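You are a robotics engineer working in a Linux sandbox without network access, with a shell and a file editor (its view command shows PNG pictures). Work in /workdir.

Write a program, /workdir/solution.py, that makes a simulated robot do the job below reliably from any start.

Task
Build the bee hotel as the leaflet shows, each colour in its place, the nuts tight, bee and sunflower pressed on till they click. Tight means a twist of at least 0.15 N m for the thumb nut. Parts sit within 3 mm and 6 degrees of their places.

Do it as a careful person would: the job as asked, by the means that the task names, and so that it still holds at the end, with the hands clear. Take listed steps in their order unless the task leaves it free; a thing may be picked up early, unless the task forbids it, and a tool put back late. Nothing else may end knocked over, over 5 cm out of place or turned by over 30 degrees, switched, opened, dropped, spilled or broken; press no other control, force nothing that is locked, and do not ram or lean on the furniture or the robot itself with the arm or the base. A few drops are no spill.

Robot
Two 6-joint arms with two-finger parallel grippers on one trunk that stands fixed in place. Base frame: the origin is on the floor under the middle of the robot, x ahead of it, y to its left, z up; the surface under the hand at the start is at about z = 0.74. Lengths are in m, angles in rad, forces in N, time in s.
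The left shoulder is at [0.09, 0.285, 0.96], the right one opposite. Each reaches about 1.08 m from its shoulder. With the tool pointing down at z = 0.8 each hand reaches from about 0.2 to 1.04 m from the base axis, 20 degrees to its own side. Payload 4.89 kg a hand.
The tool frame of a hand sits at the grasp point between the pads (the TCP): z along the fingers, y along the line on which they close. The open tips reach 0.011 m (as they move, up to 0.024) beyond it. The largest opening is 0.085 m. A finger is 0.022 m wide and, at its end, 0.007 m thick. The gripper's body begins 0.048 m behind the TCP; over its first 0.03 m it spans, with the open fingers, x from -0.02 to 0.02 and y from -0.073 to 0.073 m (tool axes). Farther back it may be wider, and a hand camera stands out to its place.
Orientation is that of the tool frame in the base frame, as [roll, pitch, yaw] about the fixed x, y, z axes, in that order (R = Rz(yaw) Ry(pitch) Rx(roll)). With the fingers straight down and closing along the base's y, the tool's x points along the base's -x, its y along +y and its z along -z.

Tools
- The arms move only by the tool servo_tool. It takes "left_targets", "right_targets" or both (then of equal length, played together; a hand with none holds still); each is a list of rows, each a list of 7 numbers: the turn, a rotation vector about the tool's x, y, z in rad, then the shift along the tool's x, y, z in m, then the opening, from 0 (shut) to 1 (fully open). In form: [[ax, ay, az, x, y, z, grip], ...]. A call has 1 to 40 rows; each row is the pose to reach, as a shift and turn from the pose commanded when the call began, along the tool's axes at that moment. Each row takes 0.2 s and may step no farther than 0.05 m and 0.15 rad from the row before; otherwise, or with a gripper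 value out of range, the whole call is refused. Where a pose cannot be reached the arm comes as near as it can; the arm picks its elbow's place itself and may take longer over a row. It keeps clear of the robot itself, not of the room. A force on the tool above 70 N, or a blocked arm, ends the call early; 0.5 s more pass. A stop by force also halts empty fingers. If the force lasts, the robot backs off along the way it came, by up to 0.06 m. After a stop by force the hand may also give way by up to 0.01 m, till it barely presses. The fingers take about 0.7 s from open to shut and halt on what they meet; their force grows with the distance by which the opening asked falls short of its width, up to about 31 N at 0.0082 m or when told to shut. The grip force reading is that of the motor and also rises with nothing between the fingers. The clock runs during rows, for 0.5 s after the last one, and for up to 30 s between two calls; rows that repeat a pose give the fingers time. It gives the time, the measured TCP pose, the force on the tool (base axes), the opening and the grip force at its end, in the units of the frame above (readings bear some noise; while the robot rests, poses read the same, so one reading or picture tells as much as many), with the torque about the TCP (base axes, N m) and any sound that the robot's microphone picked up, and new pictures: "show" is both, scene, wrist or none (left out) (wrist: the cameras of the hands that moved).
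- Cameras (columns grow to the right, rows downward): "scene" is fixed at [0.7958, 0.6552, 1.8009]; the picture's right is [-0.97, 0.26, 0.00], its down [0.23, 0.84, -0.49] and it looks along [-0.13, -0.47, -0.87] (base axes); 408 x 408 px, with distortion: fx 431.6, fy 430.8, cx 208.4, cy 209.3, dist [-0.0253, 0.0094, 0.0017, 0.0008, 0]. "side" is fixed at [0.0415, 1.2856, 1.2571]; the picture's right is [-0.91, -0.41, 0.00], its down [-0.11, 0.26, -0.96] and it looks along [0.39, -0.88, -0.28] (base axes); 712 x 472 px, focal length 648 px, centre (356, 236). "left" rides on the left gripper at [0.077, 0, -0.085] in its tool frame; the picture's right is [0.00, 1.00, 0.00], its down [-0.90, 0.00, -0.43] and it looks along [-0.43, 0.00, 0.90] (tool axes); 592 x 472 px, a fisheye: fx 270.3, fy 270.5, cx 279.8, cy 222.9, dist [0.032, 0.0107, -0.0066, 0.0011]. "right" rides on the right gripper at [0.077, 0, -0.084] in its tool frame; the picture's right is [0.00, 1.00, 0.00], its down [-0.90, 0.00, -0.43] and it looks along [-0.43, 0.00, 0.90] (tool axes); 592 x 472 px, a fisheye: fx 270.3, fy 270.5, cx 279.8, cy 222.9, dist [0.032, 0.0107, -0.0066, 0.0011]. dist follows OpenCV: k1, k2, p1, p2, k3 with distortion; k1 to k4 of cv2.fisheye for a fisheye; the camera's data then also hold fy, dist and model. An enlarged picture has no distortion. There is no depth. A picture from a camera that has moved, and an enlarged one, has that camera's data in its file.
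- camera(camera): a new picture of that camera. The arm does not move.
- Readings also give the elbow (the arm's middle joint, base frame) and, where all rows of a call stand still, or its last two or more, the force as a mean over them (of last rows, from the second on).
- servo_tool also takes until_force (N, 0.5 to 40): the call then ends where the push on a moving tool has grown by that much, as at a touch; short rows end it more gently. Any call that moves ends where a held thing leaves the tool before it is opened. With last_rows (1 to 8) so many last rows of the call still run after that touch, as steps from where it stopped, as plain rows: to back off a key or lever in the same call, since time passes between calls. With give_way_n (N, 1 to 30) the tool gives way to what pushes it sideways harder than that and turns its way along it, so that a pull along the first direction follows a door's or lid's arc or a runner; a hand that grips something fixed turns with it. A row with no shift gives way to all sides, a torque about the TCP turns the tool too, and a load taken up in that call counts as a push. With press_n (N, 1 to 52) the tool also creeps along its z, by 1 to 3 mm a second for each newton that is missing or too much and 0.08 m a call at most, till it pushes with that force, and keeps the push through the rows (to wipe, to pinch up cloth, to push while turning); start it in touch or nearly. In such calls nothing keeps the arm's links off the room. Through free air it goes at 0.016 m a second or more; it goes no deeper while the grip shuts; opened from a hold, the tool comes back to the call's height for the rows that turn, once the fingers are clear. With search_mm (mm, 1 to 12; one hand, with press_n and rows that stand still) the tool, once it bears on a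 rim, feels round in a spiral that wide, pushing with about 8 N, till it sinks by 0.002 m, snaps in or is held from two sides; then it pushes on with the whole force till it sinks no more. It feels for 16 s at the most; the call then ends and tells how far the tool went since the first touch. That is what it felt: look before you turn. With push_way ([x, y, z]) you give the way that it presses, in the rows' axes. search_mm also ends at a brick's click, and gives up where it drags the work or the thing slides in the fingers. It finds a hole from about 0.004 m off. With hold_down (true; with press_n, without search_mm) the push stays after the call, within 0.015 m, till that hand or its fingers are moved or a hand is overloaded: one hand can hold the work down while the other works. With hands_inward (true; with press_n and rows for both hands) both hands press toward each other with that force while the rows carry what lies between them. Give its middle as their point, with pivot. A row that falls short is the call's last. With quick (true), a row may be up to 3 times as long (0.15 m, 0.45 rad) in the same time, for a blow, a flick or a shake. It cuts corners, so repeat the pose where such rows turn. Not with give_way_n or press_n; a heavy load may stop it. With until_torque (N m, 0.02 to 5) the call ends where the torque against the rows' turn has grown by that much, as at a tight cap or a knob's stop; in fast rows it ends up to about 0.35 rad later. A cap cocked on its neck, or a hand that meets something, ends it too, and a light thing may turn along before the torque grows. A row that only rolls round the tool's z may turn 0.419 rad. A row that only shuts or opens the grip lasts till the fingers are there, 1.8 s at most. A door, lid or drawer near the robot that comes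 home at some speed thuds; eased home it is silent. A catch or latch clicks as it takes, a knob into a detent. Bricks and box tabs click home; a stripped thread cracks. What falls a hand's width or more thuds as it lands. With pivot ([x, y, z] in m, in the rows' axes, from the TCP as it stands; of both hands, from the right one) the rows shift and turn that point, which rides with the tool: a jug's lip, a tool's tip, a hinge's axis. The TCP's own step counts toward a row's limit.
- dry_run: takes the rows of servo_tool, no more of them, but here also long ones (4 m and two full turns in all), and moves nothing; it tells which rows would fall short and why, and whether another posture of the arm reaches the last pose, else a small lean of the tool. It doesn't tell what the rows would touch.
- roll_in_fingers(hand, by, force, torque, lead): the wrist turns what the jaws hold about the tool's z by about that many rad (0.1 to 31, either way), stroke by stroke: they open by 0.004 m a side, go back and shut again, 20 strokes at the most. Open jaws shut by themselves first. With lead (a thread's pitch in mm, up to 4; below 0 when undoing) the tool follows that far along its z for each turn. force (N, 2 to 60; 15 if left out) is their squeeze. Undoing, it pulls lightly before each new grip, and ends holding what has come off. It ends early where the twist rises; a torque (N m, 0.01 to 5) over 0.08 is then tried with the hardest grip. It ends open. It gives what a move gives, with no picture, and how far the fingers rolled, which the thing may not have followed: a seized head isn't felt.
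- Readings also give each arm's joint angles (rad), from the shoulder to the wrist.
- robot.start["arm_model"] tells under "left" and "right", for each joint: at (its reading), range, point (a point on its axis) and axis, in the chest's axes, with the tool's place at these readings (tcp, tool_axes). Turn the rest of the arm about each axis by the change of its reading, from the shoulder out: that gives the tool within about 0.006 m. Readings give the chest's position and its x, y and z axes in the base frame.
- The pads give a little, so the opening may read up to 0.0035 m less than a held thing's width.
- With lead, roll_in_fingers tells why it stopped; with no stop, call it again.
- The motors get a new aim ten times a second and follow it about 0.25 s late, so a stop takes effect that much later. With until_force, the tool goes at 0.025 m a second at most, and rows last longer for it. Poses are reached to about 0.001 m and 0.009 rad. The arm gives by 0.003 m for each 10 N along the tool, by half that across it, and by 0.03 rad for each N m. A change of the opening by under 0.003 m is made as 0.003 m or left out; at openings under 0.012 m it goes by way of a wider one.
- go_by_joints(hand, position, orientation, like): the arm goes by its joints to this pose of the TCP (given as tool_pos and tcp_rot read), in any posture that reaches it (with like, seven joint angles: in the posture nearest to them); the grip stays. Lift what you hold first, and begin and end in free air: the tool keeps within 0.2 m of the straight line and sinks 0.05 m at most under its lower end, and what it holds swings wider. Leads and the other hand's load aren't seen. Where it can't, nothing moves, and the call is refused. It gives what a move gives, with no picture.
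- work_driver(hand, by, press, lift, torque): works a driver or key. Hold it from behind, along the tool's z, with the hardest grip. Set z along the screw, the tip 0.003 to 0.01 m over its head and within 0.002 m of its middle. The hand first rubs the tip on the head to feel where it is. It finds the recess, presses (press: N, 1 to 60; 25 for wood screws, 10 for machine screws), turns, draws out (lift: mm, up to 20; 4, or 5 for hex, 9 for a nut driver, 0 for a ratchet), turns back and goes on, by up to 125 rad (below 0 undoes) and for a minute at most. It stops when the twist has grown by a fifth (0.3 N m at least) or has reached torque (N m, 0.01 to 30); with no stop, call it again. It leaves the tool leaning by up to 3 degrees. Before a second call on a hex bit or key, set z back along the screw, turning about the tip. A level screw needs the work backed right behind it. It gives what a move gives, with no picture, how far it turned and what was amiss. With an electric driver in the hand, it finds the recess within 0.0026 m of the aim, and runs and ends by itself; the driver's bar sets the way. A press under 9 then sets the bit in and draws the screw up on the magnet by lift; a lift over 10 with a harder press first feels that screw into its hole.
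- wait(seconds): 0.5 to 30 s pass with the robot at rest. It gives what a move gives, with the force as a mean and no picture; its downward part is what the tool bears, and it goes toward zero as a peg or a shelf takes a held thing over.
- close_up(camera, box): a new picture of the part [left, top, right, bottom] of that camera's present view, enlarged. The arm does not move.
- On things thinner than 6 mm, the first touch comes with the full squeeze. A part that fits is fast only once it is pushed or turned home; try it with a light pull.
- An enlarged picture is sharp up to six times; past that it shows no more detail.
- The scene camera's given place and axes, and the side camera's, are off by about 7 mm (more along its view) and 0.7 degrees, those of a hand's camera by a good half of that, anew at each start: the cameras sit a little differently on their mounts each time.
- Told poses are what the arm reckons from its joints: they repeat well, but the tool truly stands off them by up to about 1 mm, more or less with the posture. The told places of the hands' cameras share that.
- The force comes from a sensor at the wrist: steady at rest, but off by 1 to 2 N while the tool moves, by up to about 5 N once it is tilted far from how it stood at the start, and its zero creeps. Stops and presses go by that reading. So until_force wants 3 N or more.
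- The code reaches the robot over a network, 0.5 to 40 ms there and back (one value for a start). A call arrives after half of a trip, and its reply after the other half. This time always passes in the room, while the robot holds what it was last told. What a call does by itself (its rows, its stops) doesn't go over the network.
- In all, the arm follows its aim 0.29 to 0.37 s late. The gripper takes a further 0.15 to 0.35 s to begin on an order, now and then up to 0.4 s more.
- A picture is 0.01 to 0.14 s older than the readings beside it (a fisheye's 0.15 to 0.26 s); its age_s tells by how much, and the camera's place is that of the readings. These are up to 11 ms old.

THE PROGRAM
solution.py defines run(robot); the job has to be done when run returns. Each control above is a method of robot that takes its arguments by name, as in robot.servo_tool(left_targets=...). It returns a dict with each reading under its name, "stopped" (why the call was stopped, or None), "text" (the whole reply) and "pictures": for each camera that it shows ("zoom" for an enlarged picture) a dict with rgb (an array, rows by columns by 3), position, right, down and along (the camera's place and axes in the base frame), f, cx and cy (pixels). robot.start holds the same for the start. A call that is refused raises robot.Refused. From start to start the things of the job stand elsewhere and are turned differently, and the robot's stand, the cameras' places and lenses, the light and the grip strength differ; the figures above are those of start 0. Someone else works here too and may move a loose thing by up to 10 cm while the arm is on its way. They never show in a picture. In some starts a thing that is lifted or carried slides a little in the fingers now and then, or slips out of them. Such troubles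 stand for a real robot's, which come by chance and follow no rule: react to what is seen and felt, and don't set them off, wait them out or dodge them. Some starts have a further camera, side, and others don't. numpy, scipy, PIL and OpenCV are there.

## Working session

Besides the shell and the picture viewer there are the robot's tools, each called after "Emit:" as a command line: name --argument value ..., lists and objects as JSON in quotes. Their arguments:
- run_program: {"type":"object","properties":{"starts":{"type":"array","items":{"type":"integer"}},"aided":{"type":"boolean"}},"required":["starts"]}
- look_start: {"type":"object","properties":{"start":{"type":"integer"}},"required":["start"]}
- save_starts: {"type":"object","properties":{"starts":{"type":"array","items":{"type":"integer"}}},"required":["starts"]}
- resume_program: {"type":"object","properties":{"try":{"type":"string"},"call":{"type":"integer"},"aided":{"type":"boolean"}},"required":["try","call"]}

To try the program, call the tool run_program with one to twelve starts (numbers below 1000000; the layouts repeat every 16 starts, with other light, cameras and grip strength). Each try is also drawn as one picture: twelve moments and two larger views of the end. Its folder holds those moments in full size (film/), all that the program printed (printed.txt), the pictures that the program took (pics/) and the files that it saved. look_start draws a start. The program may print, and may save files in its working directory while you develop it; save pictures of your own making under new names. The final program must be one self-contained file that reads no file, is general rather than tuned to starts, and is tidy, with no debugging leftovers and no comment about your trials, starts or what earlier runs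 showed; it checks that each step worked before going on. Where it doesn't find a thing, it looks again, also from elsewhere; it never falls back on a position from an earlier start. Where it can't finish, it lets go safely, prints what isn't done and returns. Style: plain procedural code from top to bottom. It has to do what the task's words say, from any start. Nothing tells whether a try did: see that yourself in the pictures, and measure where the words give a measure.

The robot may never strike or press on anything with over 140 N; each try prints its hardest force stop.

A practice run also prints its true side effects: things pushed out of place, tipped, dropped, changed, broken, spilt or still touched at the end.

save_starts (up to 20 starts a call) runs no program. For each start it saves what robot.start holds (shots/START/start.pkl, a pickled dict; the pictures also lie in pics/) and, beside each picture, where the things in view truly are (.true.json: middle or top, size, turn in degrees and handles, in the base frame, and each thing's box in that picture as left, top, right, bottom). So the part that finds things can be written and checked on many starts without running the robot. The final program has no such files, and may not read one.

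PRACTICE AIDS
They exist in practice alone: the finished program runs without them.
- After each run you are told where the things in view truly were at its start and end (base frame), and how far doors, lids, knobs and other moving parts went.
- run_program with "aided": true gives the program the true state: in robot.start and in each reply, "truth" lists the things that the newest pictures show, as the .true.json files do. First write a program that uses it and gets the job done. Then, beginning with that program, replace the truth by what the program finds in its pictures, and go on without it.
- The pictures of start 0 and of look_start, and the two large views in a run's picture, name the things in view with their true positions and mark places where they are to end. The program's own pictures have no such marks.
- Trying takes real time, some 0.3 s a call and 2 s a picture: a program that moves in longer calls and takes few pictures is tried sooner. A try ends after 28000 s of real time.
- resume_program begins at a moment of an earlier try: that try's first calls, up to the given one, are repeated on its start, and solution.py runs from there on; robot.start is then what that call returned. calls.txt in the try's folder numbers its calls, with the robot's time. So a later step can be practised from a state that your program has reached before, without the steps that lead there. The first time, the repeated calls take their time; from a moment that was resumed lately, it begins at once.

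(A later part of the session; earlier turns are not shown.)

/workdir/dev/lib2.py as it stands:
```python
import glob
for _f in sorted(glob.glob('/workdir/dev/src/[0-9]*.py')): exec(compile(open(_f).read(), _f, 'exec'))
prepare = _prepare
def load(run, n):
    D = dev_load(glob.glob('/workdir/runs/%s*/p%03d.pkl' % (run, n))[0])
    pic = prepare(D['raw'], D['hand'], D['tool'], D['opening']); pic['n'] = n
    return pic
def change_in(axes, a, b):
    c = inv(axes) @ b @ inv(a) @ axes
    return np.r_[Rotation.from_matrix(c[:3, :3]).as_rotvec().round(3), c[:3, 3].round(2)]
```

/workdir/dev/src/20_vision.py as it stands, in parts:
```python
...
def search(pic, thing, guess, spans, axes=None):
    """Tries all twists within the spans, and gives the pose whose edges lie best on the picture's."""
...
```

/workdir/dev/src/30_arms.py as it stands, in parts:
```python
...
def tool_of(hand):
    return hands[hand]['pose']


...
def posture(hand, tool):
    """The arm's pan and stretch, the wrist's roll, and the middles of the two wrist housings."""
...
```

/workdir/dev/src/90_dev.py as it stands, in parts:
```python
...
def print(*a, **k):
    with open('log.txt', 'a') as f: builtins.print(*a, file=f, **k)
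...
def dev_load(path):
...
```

```bash
cd /workdir; for s in 0 2 5 7; do echo == $s; grep -E "^(Trouble|Stopped|pinch|drag|set down|  examine)" runs/025_start$s/log.txt | sed -E 's/ hits [0-9]+//; s/up in part.*\(x/(x/; s/middle //' | cut -c1-110; done; tail -12 runs/025_start7/log.txt | cut -c1-400; tail -12 runs/025_start7/calls.txt | cut -c1-300
```

```text
== 0
Trouble: TUMBLED nut
  examine nut share 0.87 [505.5 245.6   7.5] lean 3.14 (x045 call 99)
pinch nut left 25.8 cost 50.9 tilt 0.79 after 2.36
set down nut [493. 253. 752.]
  examine nut share 0.89 [487.1 235.4  13.4] lean 1.54 (x052 call 122)
pinch nut right 25.8 cost 8.3 tilt 0.76 after 0.79
set down nut [488. 250. 744.]
  examine nut share 0.96 [485.2 249.8   7.1] lean 0.01 (x059 call 147)
Trouble: the fingers missed the sunflower.
  examine sunflower share 0.93 [ 662.1 -101.6    6.1] lean 0.00 (x080 call 195)
Trouble: TUMBLED sunflower
Trouble: TUMBLED bee
  examine sunflower share 0.89 [ 456.1 -299.4    9.8] lean 2.40 (x101 call 253)
  examine bee share 0.91 [ 451.3 -199.8    5.2] lean 0.02 (x106 call 265)
pinch sunflower right 37.0 cost 24.5 tilt 0.83 after 1.57
set down sunflower [ 417. -301.  751.]
  examine sunflower share 0.91 [ 414.  -300.5    5.9] lean 0.00 (x113 call 288)
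Trouble: the fingers missed the sunflower.
  examine sunflower share 0.93 [ 446.8 -303.4    5.9] lean 0.00 (x132 call 335)
Trouble: the fingers missed the sunflower.
  examine sunflower share 0.92 [ 463.9 -313.8    6. ] lean 0.00 (x151 call 381)
Trouble: the fingers missed the sunflower.
Stopped this step
Trouble: TUMBLED bee
  examine bee share 0.94 [ 490.  -196.1    9.9] lean 3.13 (x172 call 436)
pinch bee left 32.0 cost 75.7 tilt 0.01 after 3.14
set down bee [ 412. -202.  754.]
Trouble: the left hand was held up on its way: None.
set down bee [ 412. -202.  754.]
Trouble: the left hand was held up on its way: None.
set down bee [ 412. -202.  754.]
Trouble: the left hand was held up on its way: None.
set down bee [ 412. -202.  754.]
Trouble: the left hand was held up on its way: None.
set down bee [ 412. -202.  754.]
Trouble: the left hand was held up on its way: None.
set down bee [ 412. -202.  754.]
Trouble: the left hand was held up on its way: None.
set down bee [ 412. -202.  754.]
Trouble: the left hand was held up on its way: None.
set down bee [ 412. -202.  754.]
Trouble: the left hand was held up on its way: None.
set down bee [ 412. -202.  754.]
Trouble: the left hand was held up on its way: None.
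set down bee [ 412. -202.  754.]
Trouble: the left hand was held up on its way: None.
Stopped this step
Trouble: the left hand was held up on its way: None.
  examine bee share 0.94 [ 480.  -275.8    4.9] lean 0.02 (x190 call 522)
Trouble: the nut is not where it was.
  examine nut share 0.96 [485.3 249.9   6.8] lean 0.01 (x209 call 567)
Trouble: the nut is not where it was.
Stopped this step
Trouble: the right hand was held up on its way: None.
Trouble: the rim is not where it was.
Trouble: the rim is not where it was.
  examine rim share 0.70 [ 510.9 -497.6    7.4] lean 0.00 (x257 call 684)
Trouble: the right hand was held up on its way: None.
Trouble: the rim is not where it was.
Stopped this step
set down rim [440. 375. 739.]
== 2
Trouble: the left hand was held up on its way: stopped in row 30 (left hand): the held thing left the tool; th
  examine nut share 0.98 [554.7 243.3   7. ] lean 0.01 (x045 call 102)
Trouble: TUMBLED nut
  examine nut share 0.99 [561.3 250.5   6.9] lean 0.01 (x064 call 147)
Trouble: TUMBLED sunflower
Trouble: TUMBLED bee
  examine sunflower share 0.60 [453.9 160.6  19.4] lean 0.10 (x086 call 205)
  examine bee share 0.93 [ 525.2 -201.5   10.2] lean 3.14 (x091 call 216)
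pinch bee left 32.0 cost 75.8 tilt 0.01 after 3.14
set down bee [ 528. -178.  753.]
  examine bee share 0.93 [ 518.9 -194.3    5.4] lean 0.01 (x098 call 241)
Trouble: the sunflower is not where it was.
  examine sunflower share 0.95 [454.5 160.5   9.2] lean 3.14 (x116 call 284)
Trouble: TUMBLED bee
  examine sunflower share 0.93 [454.5 160.4   9.3] lean 3.14 (x135 call 331)
  examine bee share 0.95 [ 574.4 -185.3   10.4] lean 3.14 (x140 call 342)
pinch sunflower right 37.0 cost 50.0 tilt 0.78 after 2.36
set down sunflower [475. 130. 753.]
  examine sunflower share 0.93 [469.6 136.1   6.3] lean 0.00 (x147 call 366)
pinch bee left 32.0 cost 75.7 tilt 0.00 after 3.14
set down bee [ 528. -178.  753.]
  examine bee share 0.86 [ 528.8 -179.5    9.4] lean 1.57 (x154 call 390)
pinch bee left 32.0 cost 24.2 tilt 0.16 after 1.57
set down bee [ 529. -177.  745.]
Trouble: the left hand was held up on its way: stopped in row 21 (left hand): the held thing left the tool; th
  examine bee share 0.77 [ 499.3 -210.5    9.3] lean 1.54 (x172 call 438)
pinch bee right 32.0 cost 24.0 tilt 0.14 after 1.57
set down bee [ 533. -202.  747.]
  examine bee share 0.93 [ 535.2 -202.6    5.5] lean 0.01 (x179 call 461)
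Trouble: the nut is not where it was.
Trouble: the nut is not where it was.
  examine nut share 0.99 [561.4 250.5   7.1] lean 0.01 (x212 call 537)
Trouble: the left hand was held up on its way: stopped in row 7 (left hand): the held thing left the tool; the
Stopped this step
  examine nut share 0.98 [562.2 250.9   7.1] lean 0.01 (x231 call 585)
Trouble: the right hand was held up on its way: stopped in row 4 (right hand): the held thing left the tool; t
  examine rim share 0.80 [ 934.4 -414.8    8.1] lean 0.00 (x251 call 636)
Trouble: TUMBLED rim
  examine rim share 0.78 [ 535.9 -443.3    8.1] lean 0.00 (x270 call 681)
== 5
Trouble: TUMBLED nut
  examine nut share 0.96 [552.7 -92.8   7.3] lean 0.02 (x045 call 98)
Trouble: TUMBLED sunflower
Trouble: TUMBLED bee
  examine sunflower share 0.93 [ 582.8 -191.1    6.5] lean 0.00 (x067 call 154)
  examine bee share 0.93 [ 467.7 -214.5   10.5] lean 3.13 (x072 call 166)
pinch bee left 32.0 cost 75.8 tilt 0.01 after 3.14
set down bee [ 468. -178.  753.]
  examine bee share 0.74 [ 467.9 -180.3    9.2] lean 1.49 (x079 call 191)
pinch bee left 32.0 cost 14.8 tilt 0.22 after 1.31
set down bee [ 470. -176.  746.]
  examine bee share 0.94 [ 465.  -180.2    5.4] lean 0.01 (x086 call 216)
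Trouble: the fingers missed the sunflower.
Trouble: TUMBLED sunflower
Trouble: TUMBLED bee
  examine sunflower share 0.93 [490.  178.6   6.6] lean 0.01 (x121 call 307)
  examine bee share 0.94 [ 548.1 -192.7    5.7] lean 0.01 (x126 call 318)
Trouble: TUMBLED nut
  examine nut share 0.88 [490.  -51.6   7.9] lean 3.13 (x145 call 364)
pinch nut right 25.8 cost 50.9 tilt 0.80 after 2.36
set down nut [491. -94. 754.]
  examine nut share 0.95 [ 490.7 -105.3   13.4] lean 1.57 (x152 call 388)
pinch nut right 25.8 cost 7.8 tilt 0.79 after 0.79
set down nut [493. -50. 745.]
  examine nut share 0.96 [490.5 -50.8   7.4] lean 0.03 (x159 call 412)
Trouble: TUMBLED rim
  examine rim share 0.67 [ 426.5 -371.     8. ] lean 0.00 (x179 call 460)
== 7
Trouble: TUMBLED nut
  examine nut share 0.97 [614.  155.3  13. ] lean 1.58 (x045 call 98)
pinch nut left 25.8 cost 10.2 tilt 0.81 after 0.79
set down nut [628. 125. 747.]
  examine nut share 0.99 [628.3 125.3   6.6] lean 0.01 (x052 call 121)
Trouble: TUMBLED sunflower
Trouble: TUMBLED bee
  examine sunflower share 0.88 [ 587.8 -219.9   10.1] lean 2.41 (x075 call 180)
  examine bee share 0.94 [ 585.9 -173.9    4.9] lean 0.02 (x080 call 192)
pinch sunflower right 37.0 cost 24.6 tilt 0.84 after 1.57
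set down sunflower [501. 202. 751.]
  examine sunflower share 0.93 [505.  200.1   5.6] lean 0.00 (x087 call 216)
Trouble: the fingers missed the sunflower.
Trouble: the fingers missed the sunflower.
  examine sunflower share 0.94 [496.2 212.6   5.8] lean 0.00 (x120 call 297)
Trouble: the fingers missed the sunflower.
Stopped this step
Trouble: TUMBLED bee
  examine bee share 0.90 [ 709.8 -153.9    9.6] lean 3.13 (x142 call 354)
drag bee right [-30. -18.   0.]
  examine bee share 0.95 [ 679.2 -171.4    9.6] lean 3.14 (x147 call 369)
pinch bee right 32.0 cost 75.8 tilt 0.00 after 3.14
set down bee [ 583. -204.  754.]
  examine bee share 0.87 [ 585.5 -204.3    8.6] lean 1.58 (x154 call 392)
pinch bee right 32.0 cost 23.6 tilt 0.15 after 1.57
set down bee [ 582. -202.  745.]
  examine bee share 0.94 [ 583.3 -205.2    4.9] lean 0.01 (x161 call 415)
Trouble: TUMBLED nut
  examine nut share 0.86 [623.9 151.3   7.5] lean 3.13 (x180 call 462)
pinch nut left 25.8 cost 50.8 tilt 0.79 after 2.36
set down nut [598. 146. 754.]
Trouble: the left hand was held up on its way: stopped in row 3 (left hand): the arm was blocked (arm near the
Trouble: no hand can get at the fallen nut.
Trouble: no hand can get at the fallen nut.
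Trouble: no hand can get at the fallen nut.
Trouble: no hand can get at the fallen nut.
Trouble: no hand can get at the fallen nut.
Trouble: no hand can get at the fallen nut.
Trouble: no hand can get at the fallen nut.
Trouble: no hand can get at the fallen nut.
Trouble: no hand can get at the fallen nut.
Stopped this step
Trouble: the right hand was held up on its way: stopped in row 3 (left hand): the arm was blocked (forearm on 
Trouble: the right hand was held up on its way: stopped in row 20 (right hand): the held thing left the tool; 
Trouble: the left hand was held up on its way: None.
Trouble: the left hand was held up on its way: None.
Stopped this step
      (v184 call 503)
  shares [0.9 0.9]  locate rim score 0.64 share 0.90 hits 214 [-0.04 -0.22 -0.23] 0.0
      (v185 call 505)
  shut 31.5 23.5 [ 0.4 -0.2  2.4] [-0.14  0.35  0.01]
    [call 510] stopped: stopped in row 20 (right hand): the held thing left the tool; the commanded pose is now the measured one
Trouble: the right hand was held up on its way: stopped in row 20 (right hand): the held thing left the tool; the commanded pose is now the measured one.
  [state at call 510]
Trouble: the left hand was held up on its way: None.
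  [state at call 516]
Trouble: the left hand was held up on its way: None.
  [state at call 519]
Stopped this step
511 1332.8 s servo_tool
512 1333.9 s servo_tool
513 1335.4 s servo_tool
514 1336.7 s servo_tool
515 1340.8 s servo_tool
516 1341.7 s servo_tool
517 1342.6 s servo_tool
518 1343.9 s servo_tool
519 1344.8 s servo_tool
520 1345.7 s servo_tool
521 1347.0 s servo_tool
522 1347.9 s servo_tool
```

View /workdir/runs/025_start7/film.png

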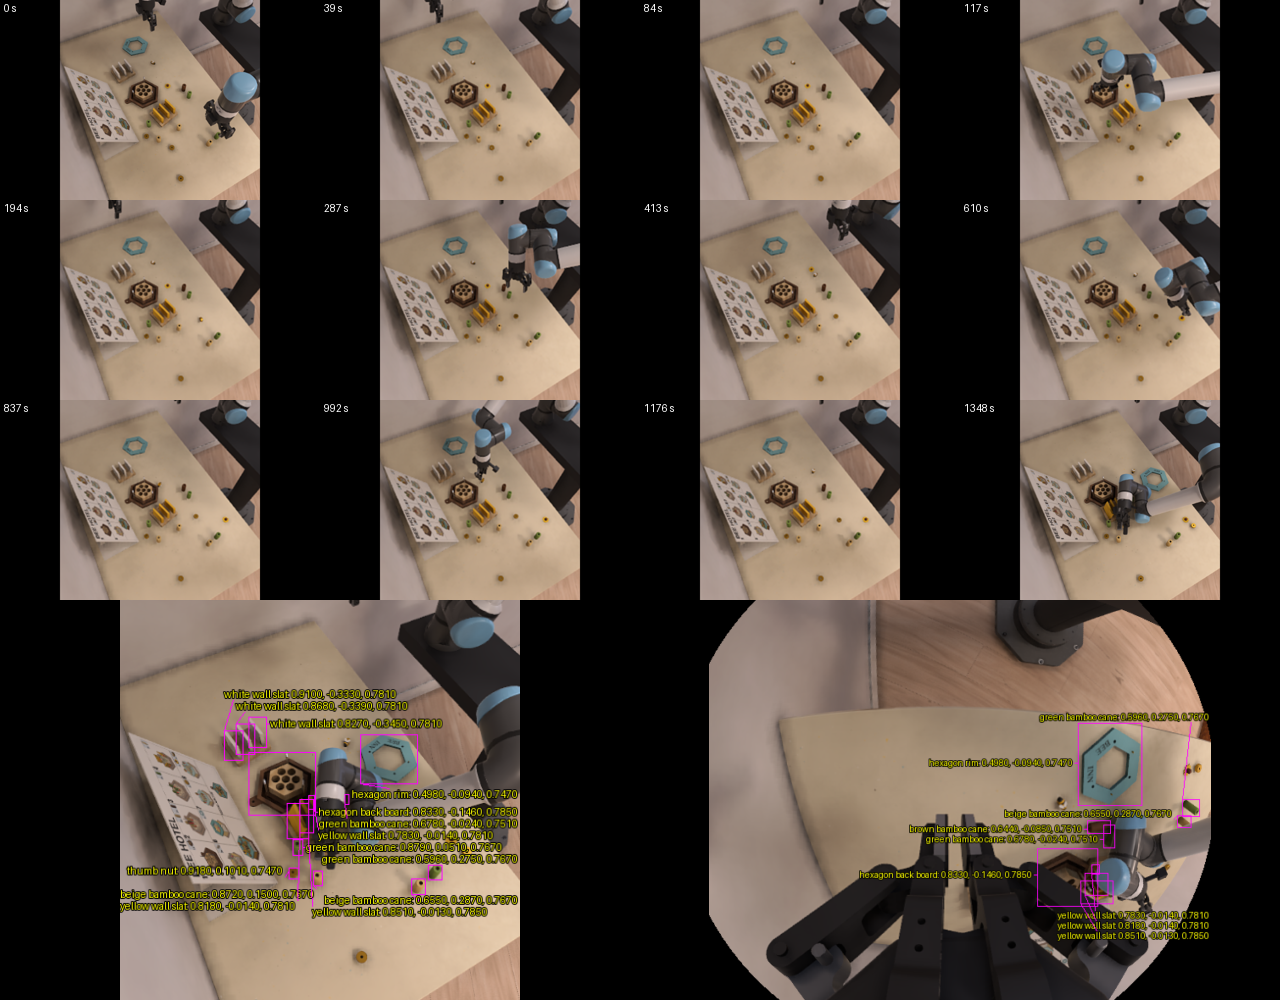

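```bash
cd /workdir; sed -n '/x180 call/,/state at call 47[5-9]/p' runs/025_start7/log.txt | cut -c1-420 | head -24; sed -n '463,476p' runs/025_start7/calls.txt; ls runs/025_start7/ | grep state | tail -22 | tr '\n' ' '; echo; sed -n '/x172 call/,/state at call 45/p' runs/025_start0/log.txt | cut -c1-200 | head; ls runs/025_start0/ | grep state04 | tr '\n' ' '; python3 -c "
import pickle;S=pickle.load(open('/workdir/shots/0/start.pkl','rb'));m=S['arm_model']['left']
for k in m: print(k, m[k])"
```

```text
  examine nut share 0.86 hits 380 middle [623.9 151.3   7.5] lean 3.13 up in part [ 0.01  0.01 -1.  ] (x180 call 462)
  [state at call 462]
pinch nut left 25.8 cost 50.8 tilt 0.79 after 2.36
  relook share 0.91 hits 74 [-0.01 -0.48  0.  ]
      (v181 call 464)
  shut 26.0 23.9 [-0.3 -0.6 -1.9] [ 0.57 -0.38 -0.57]
set down nut [598. 146. 754.]
  in hand share 0.98 hits 65 [ 0.   -0.04 -0.78] [ 0.0003 -0.0225 -0.0007]
      (v182 call 470)
  lowered False [0.08 0.27 4.6 ] [ 3.1 -2.5 -3. ]
    [call 472] stopped: stopped in row 5 (left hand): touch
  lowered True [-0.27 -0.9   0.26] [ 2.8 -2.7 -2.4]
    [call 475] stopped: stopped in row 3 (left hand): the arm was blocked (arm near the robot's body); the commanded pose is now the measured one
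Trouble: the left hand was held up on its way: stopped in row 3 (left hand): the arm was blocked (arm near the robot's body); the commanded pose is now the measured one.
  [state at call 475]
463 1250.8 s servo_tool
464 1250.8 s close_up
465 1252.7 s servo_tool
466 1255.8 s servo_tool
467 1257.2 s servo_tool
468 1259.3 s servo_tool
469 1267.4 s servo_tool
470 1267.4 s close_up
471 1271.7 s servo_tool
472 1273.4 s servo_tool
473 1274.9 s servo_tool
474 1277.2 s servo_tool
475 1279.0 s servo_tool
476 1280.4 s servo_tool
state0307.pkl state0354.pkl state0369.pkl state0392.pkl state0415.pkl state0462.pkl state0475.pkl state0477.pkl state0479.pkl state0481.pkl state0483.pkl state0485.pkl state0487.pkl state0489.pkl state0491.pkl state0493.pkl state0495.pkl state0497.pkl state0500.pkl state0510.pkl state0516.pkl state0519.pkl 
  examine bee share 0.94 hits 283 middle [ 490.  -196.1    9.9] lean 3.13 up in part [ 0.   -0.01 -1.  ] (x172 call 436)
  [state at call 436]
pinch bee left 32.0 cost 75.7 tilt 0.01 after 3.14
  relook share 0.90 hits 55 [-1.54 -0.23  0.  ]
      (v173 call 440)
  shut 32.0 30.6 [-0.9  0.4  1. ] [ 0.1  -0.42  0.3 ]
set down bee [ 412. -202.  754.]
Trouble: the left hand was held up on its way: None.
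  [state at call 445]
  [state at call 448]
state0436.pkl state0445.pkl state0448.pkl state0449.pkl state0452.pkl state0453.pkl state0456.pkl state0457.pkl state0460.pkl state0461.pkl state0464.pkl state0465.pkl state0468.pkl state0469.pkl state0472.pkl state0473.pkl state0476.pkl state0477.pkl state0480.pkl state0481.pkl state0482.pkl at [-0.21852, 0.1665, 0.0, 1.76645, 1.93243, 1.56975, -0.21782]
range [[-2.96706, 2.96706], [-1.65806, 1.95477], [0.0, 0.0], [0.03491, 2.86234], [-1.15192, 4.76475], [-2.96706, 2.96706], [-3.05433, 3.05433]]
point [[0.06, 0.42, 0.0], [0.0899, 0.2853, 0.0], [0.0899, 0.2853, 0.0], [0.1303, 0.4284, 0.4191], [0.4882, 0.5079, 0.2802], [0.5157, 0.3839, 0.2802], [0.6133, 0.4055, 0.1801]]
axis [[0.0, 0.0, -1.0], [-0.2168, 0.9762, 0.0], [0.0, 0.0, 0.0], [-0.2168, 0.9762, 0.0], [0.2168, -0.9762, 0.0], [0.9762, 0.2168, -0.0006], [0.0004, 0.0011, 1.0]]
slides [False, False, False, False, False, False, False]
tcp [0.6132, 0.4053, 0.0381]
tool_axes [[-1.0, -0.0007, 0.0004], [-0.0007, 1.0, -0.0011], [-0.0004, -0.0011, -1.0]]
```

```bash
cd /workdir/dev; grep -h "the arm was blocked" ../runs/025_start7/log.txt | sort -u | cut -c1-330; grep -l "the arm was blocked\|its way: None" ../runs/*/log.txt ../runs/*/printed.txt; cat > u4.py <<'E'
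exec(open('/workdir/dev/lib2.py').read())
print = builtins.print
def show(hand, tool, tag=''):
    pan, stretch, roll, H = posture(hand, tool)
    across = np.array([-np.sin(pan), np.cos(pan), 0])
    print(tag, 'tcp', tool[:3, 3].round(), 'z', tool[:3, 2].round(2), 'pan %.2f stretch %.0f roll %.2f' % (pan, stretch, roll), 'z.across %.2f' % (tool[:3, 2] @ across), 'housings', (H - [0, 0, 740]).round().tolist())
for f in ('p181', 'p182', 'state0475', 'state0477', 'state0497', 'state0500', 'state0510'):
    D = dev_load('/workdir/runs/025_start7/%s.pkl' % f); show('left', tool_of('left'), f)
for f in ('p173', 'state0445', 'state0448', 'state0452'):
    D = dev_load('/workdir/runs/025_start0/%s.pkl' % f); show('left', tool_of('left'), f)
E
python3 u4.py
```

```text
    [call 475] stopped: stopped in row 3 (left hand): the arm was blocked (arm near the robot's body); the commanded pose is now the measured one
    [call 477] stopped: stopped in row 1 (left hand): the arm was blocked (forearm on something outside); the commanded pose is now the measured one
    [call 478] stopped: stopped in row 2 (left hand): the arm was blocked (forearm on something outside); the commanded pose is now the measured one
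    [call 495] stopped: stopped in row 3 (left hand): the arm was blocked (forearm on something outside); the commanded pose is now the measured one
Trouble: the left hand was held up on its way: stopped in row 3 (left hand): the arm was blocked (arm near the robot's body); the commanded pose is now the measured one.
Trouble: the right hand was held up on its way: stopped in row 3 (left hand): the arm was blocked (forearm on something outside); the commanded pose is now the measured one.
../runs/025_start0/log.txt
../runs/025_start7/log.txt
../runs/025_start7/printed.txt
p181 tcp [579. 153. 798.] z [ 0.71 -0.04 -0.7 ] pan -0.32 stretch 346 roll 0.20 z.across 0.19 housings [[340.0, 185.0, 158.0], [382.0, 312.0, 158.0]]
p182 tcp [587. 135. 830.] z [ 0.64  0.63 -0.43] pan -0.63 stretch 468 roll -1.93 z.across 0.89 housings [[356.0, 38.0, 164.0], [435.0, 146.0, 164.0]]
state0475 tcp [702. 130. 809.] z [ 0.54  0.82 -0.18] pan -0.57 stretch 605 roll -1.38 z.across 0.98 housings [[487.0, -14.0, 106.0], [559.0, 98.0, 106.0]]
state0477 tcp [817. 154. 844.] z [ 0.5   0.86 -0.12] pan -0.47 stretch 703 roll -0.98 z.across 0.99 housings [[615.0, -13.0, 89.0], [676.0, 107.0, 89.0]]
state0497 tcp [842. 139. 835.] z [ 0.52  0.85 -0.11] pan -0.47 stretch 739 roll -0.92 z.across 0.99 housings [[642.0, -28.0, 66.0], [703.0, 91.0, 66.0]]
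state0500 tcp [842. 139. 835.] z [ 0.52  0.85 -0.11] pan -0.47 stretch 739 roll -0.92 z.across 0.99 housings [[642.0, -28.0, 66.0], [703.0, 91.0, 66.0]]
state0510 tcp [842. 140. 835.] z [ 0.52  0.85 -0.11] pan -0.47 stretch 739 roll -0.92 z.across 0.99 housings [[643.0, -28.0, 65.0], [704.0, 92.0, 65.0]]
p173 tcp [ 491. -195.  813.] z [-0.01 -0.   -1.  ] pan -0.78 stretch 647 roll -0.41 z.across -0.01 housings [[422.0, -124.0, 315.0], [516.0, -28.0, 315.0]]
state0445 tcp [ 415. -207.  868.] z [ 0.7   0.4  -0.59] pan -1.14 stretch 640 roll -1.19 z.across 0.80 housings [[204.0, -214.0, 283.0], [326.0, -158.0, 283.0]]
state0448 tcp [ 415. -207.  874.] z [ 0.7   0.4  -0.59] pan -1.14 stretch 640 roll -1.19 z.across 0.80 housings [[204.0, -214.0, 289.0], [326.0, -158.0, 289.0]]
state0452 tcp [ 415. -207.  874.] z [ 0.7   0.4  -0.59] pan -1.14 stretch 640 roll -1.20 z.across 0.81 housings [[203.0, -214.0, 288.0], [325.0, -158.0, 288.0]]
```

```bash
cd /workdir; grep -B3 "the nut is not where" runs/025_start[02]/log.txt | grep -E "pick|locate|\(v" | cut -c6-170; grep -B4 "fingers missed the sunflower" runs/025_start0/log.txt | grep -E "shut"; cat runs/019*/printed.txt runs/020*/printed.txt runs/02[14]*/log.txt | grep "^pick" | sed -E 's/pick (green|beige|brown|white|yellow) /pick /' | awk '{t=$4<0?-$4:$4; print $2, t}' | sort | uniq -c | awk '{printf "%s %s:%s; ", $2,$3,$1}'; python3 - <<'E'
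import cv2,numpy as np,re
ims=[]
for s in (0,2):
    L=open('/workdir/runs/025_start%d/log.txt'%s).read().split('\n')
    for i,l in enumerate(L):
        if 'the nut is not where' in l: ims.append(cv2.resize(cv2.imread('/workdir/runs/025_start%d/v%s.jpg'%(s,re.search(r'v(\d+)',L[i-1]).group(1))),(330,330)))
cv2.imwrite('/workdir/pics/c6_a.png',np.hstack(ims))
E
```

```text
025_start0/log.txt-      (v191 call 526)
025_start0/log.txt-  shares [0.46 0.97]  locate nut score 0.20 share 0.97 hits 76 [ 0.53 -0.08  0.18] 0.0
025_start0/log.txt-      (v192 call 528)
025_start0/log.txt-      (v210 call 569)
025_start0/log.txt-  shares [1. 1.]  locate nut score 0.15 share 1.00 hits 78 [-0.22  0.16  0.11] 0.0
025_start0/log.txt-      (v211 call 571)
025_start2/log.txt-      (v180 call 465)
025_start2/log.txt-  shares [0.94 0.94]  locate nut score 0.31 share 0.94 hits 72 [ 0.39 -0.02  0.11] 0.0
025_start2/log.txt-      (v181 call 467)
025_start2/log.txt-      (v194 call 497)
025_start2/log.txt-  shares [0.92 0.91]  locate nut score 0.30 share 0.92 hits 71 [ 0.07 -0.34  0.1 ] 0.0
025_start2/log.txt-      (v195 call 499)
  shut 0.0 24.9 [0.  0.8 1.2] [ 0.15 -0.4   0.01]
  shut 0.0 25.2 [-1.2 -0.3  1. ] [ 0.13 -0.11 -0.32]
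  shut 0.0 24.8 [ 0.6 -0.6  2. ] [-0.56 -0.39  0.07]
  shut 0.0 24.8 [-0.1 -0.4  2.5] [ 0.1  -0.52 -0.13]
bee 0.0:30; bee 0.3:3; board 0.0:1; cane 0.0:110; cane 0.15:29; cane 0.3:13; cane 0.45:2; cane 0.6:1; nut 0.0:64; nut 0.15:2; nut 0.3:2; rim 0.0:30; slat 0.0:192; slat 0.45:1; sunflower 0.0:43; 
```

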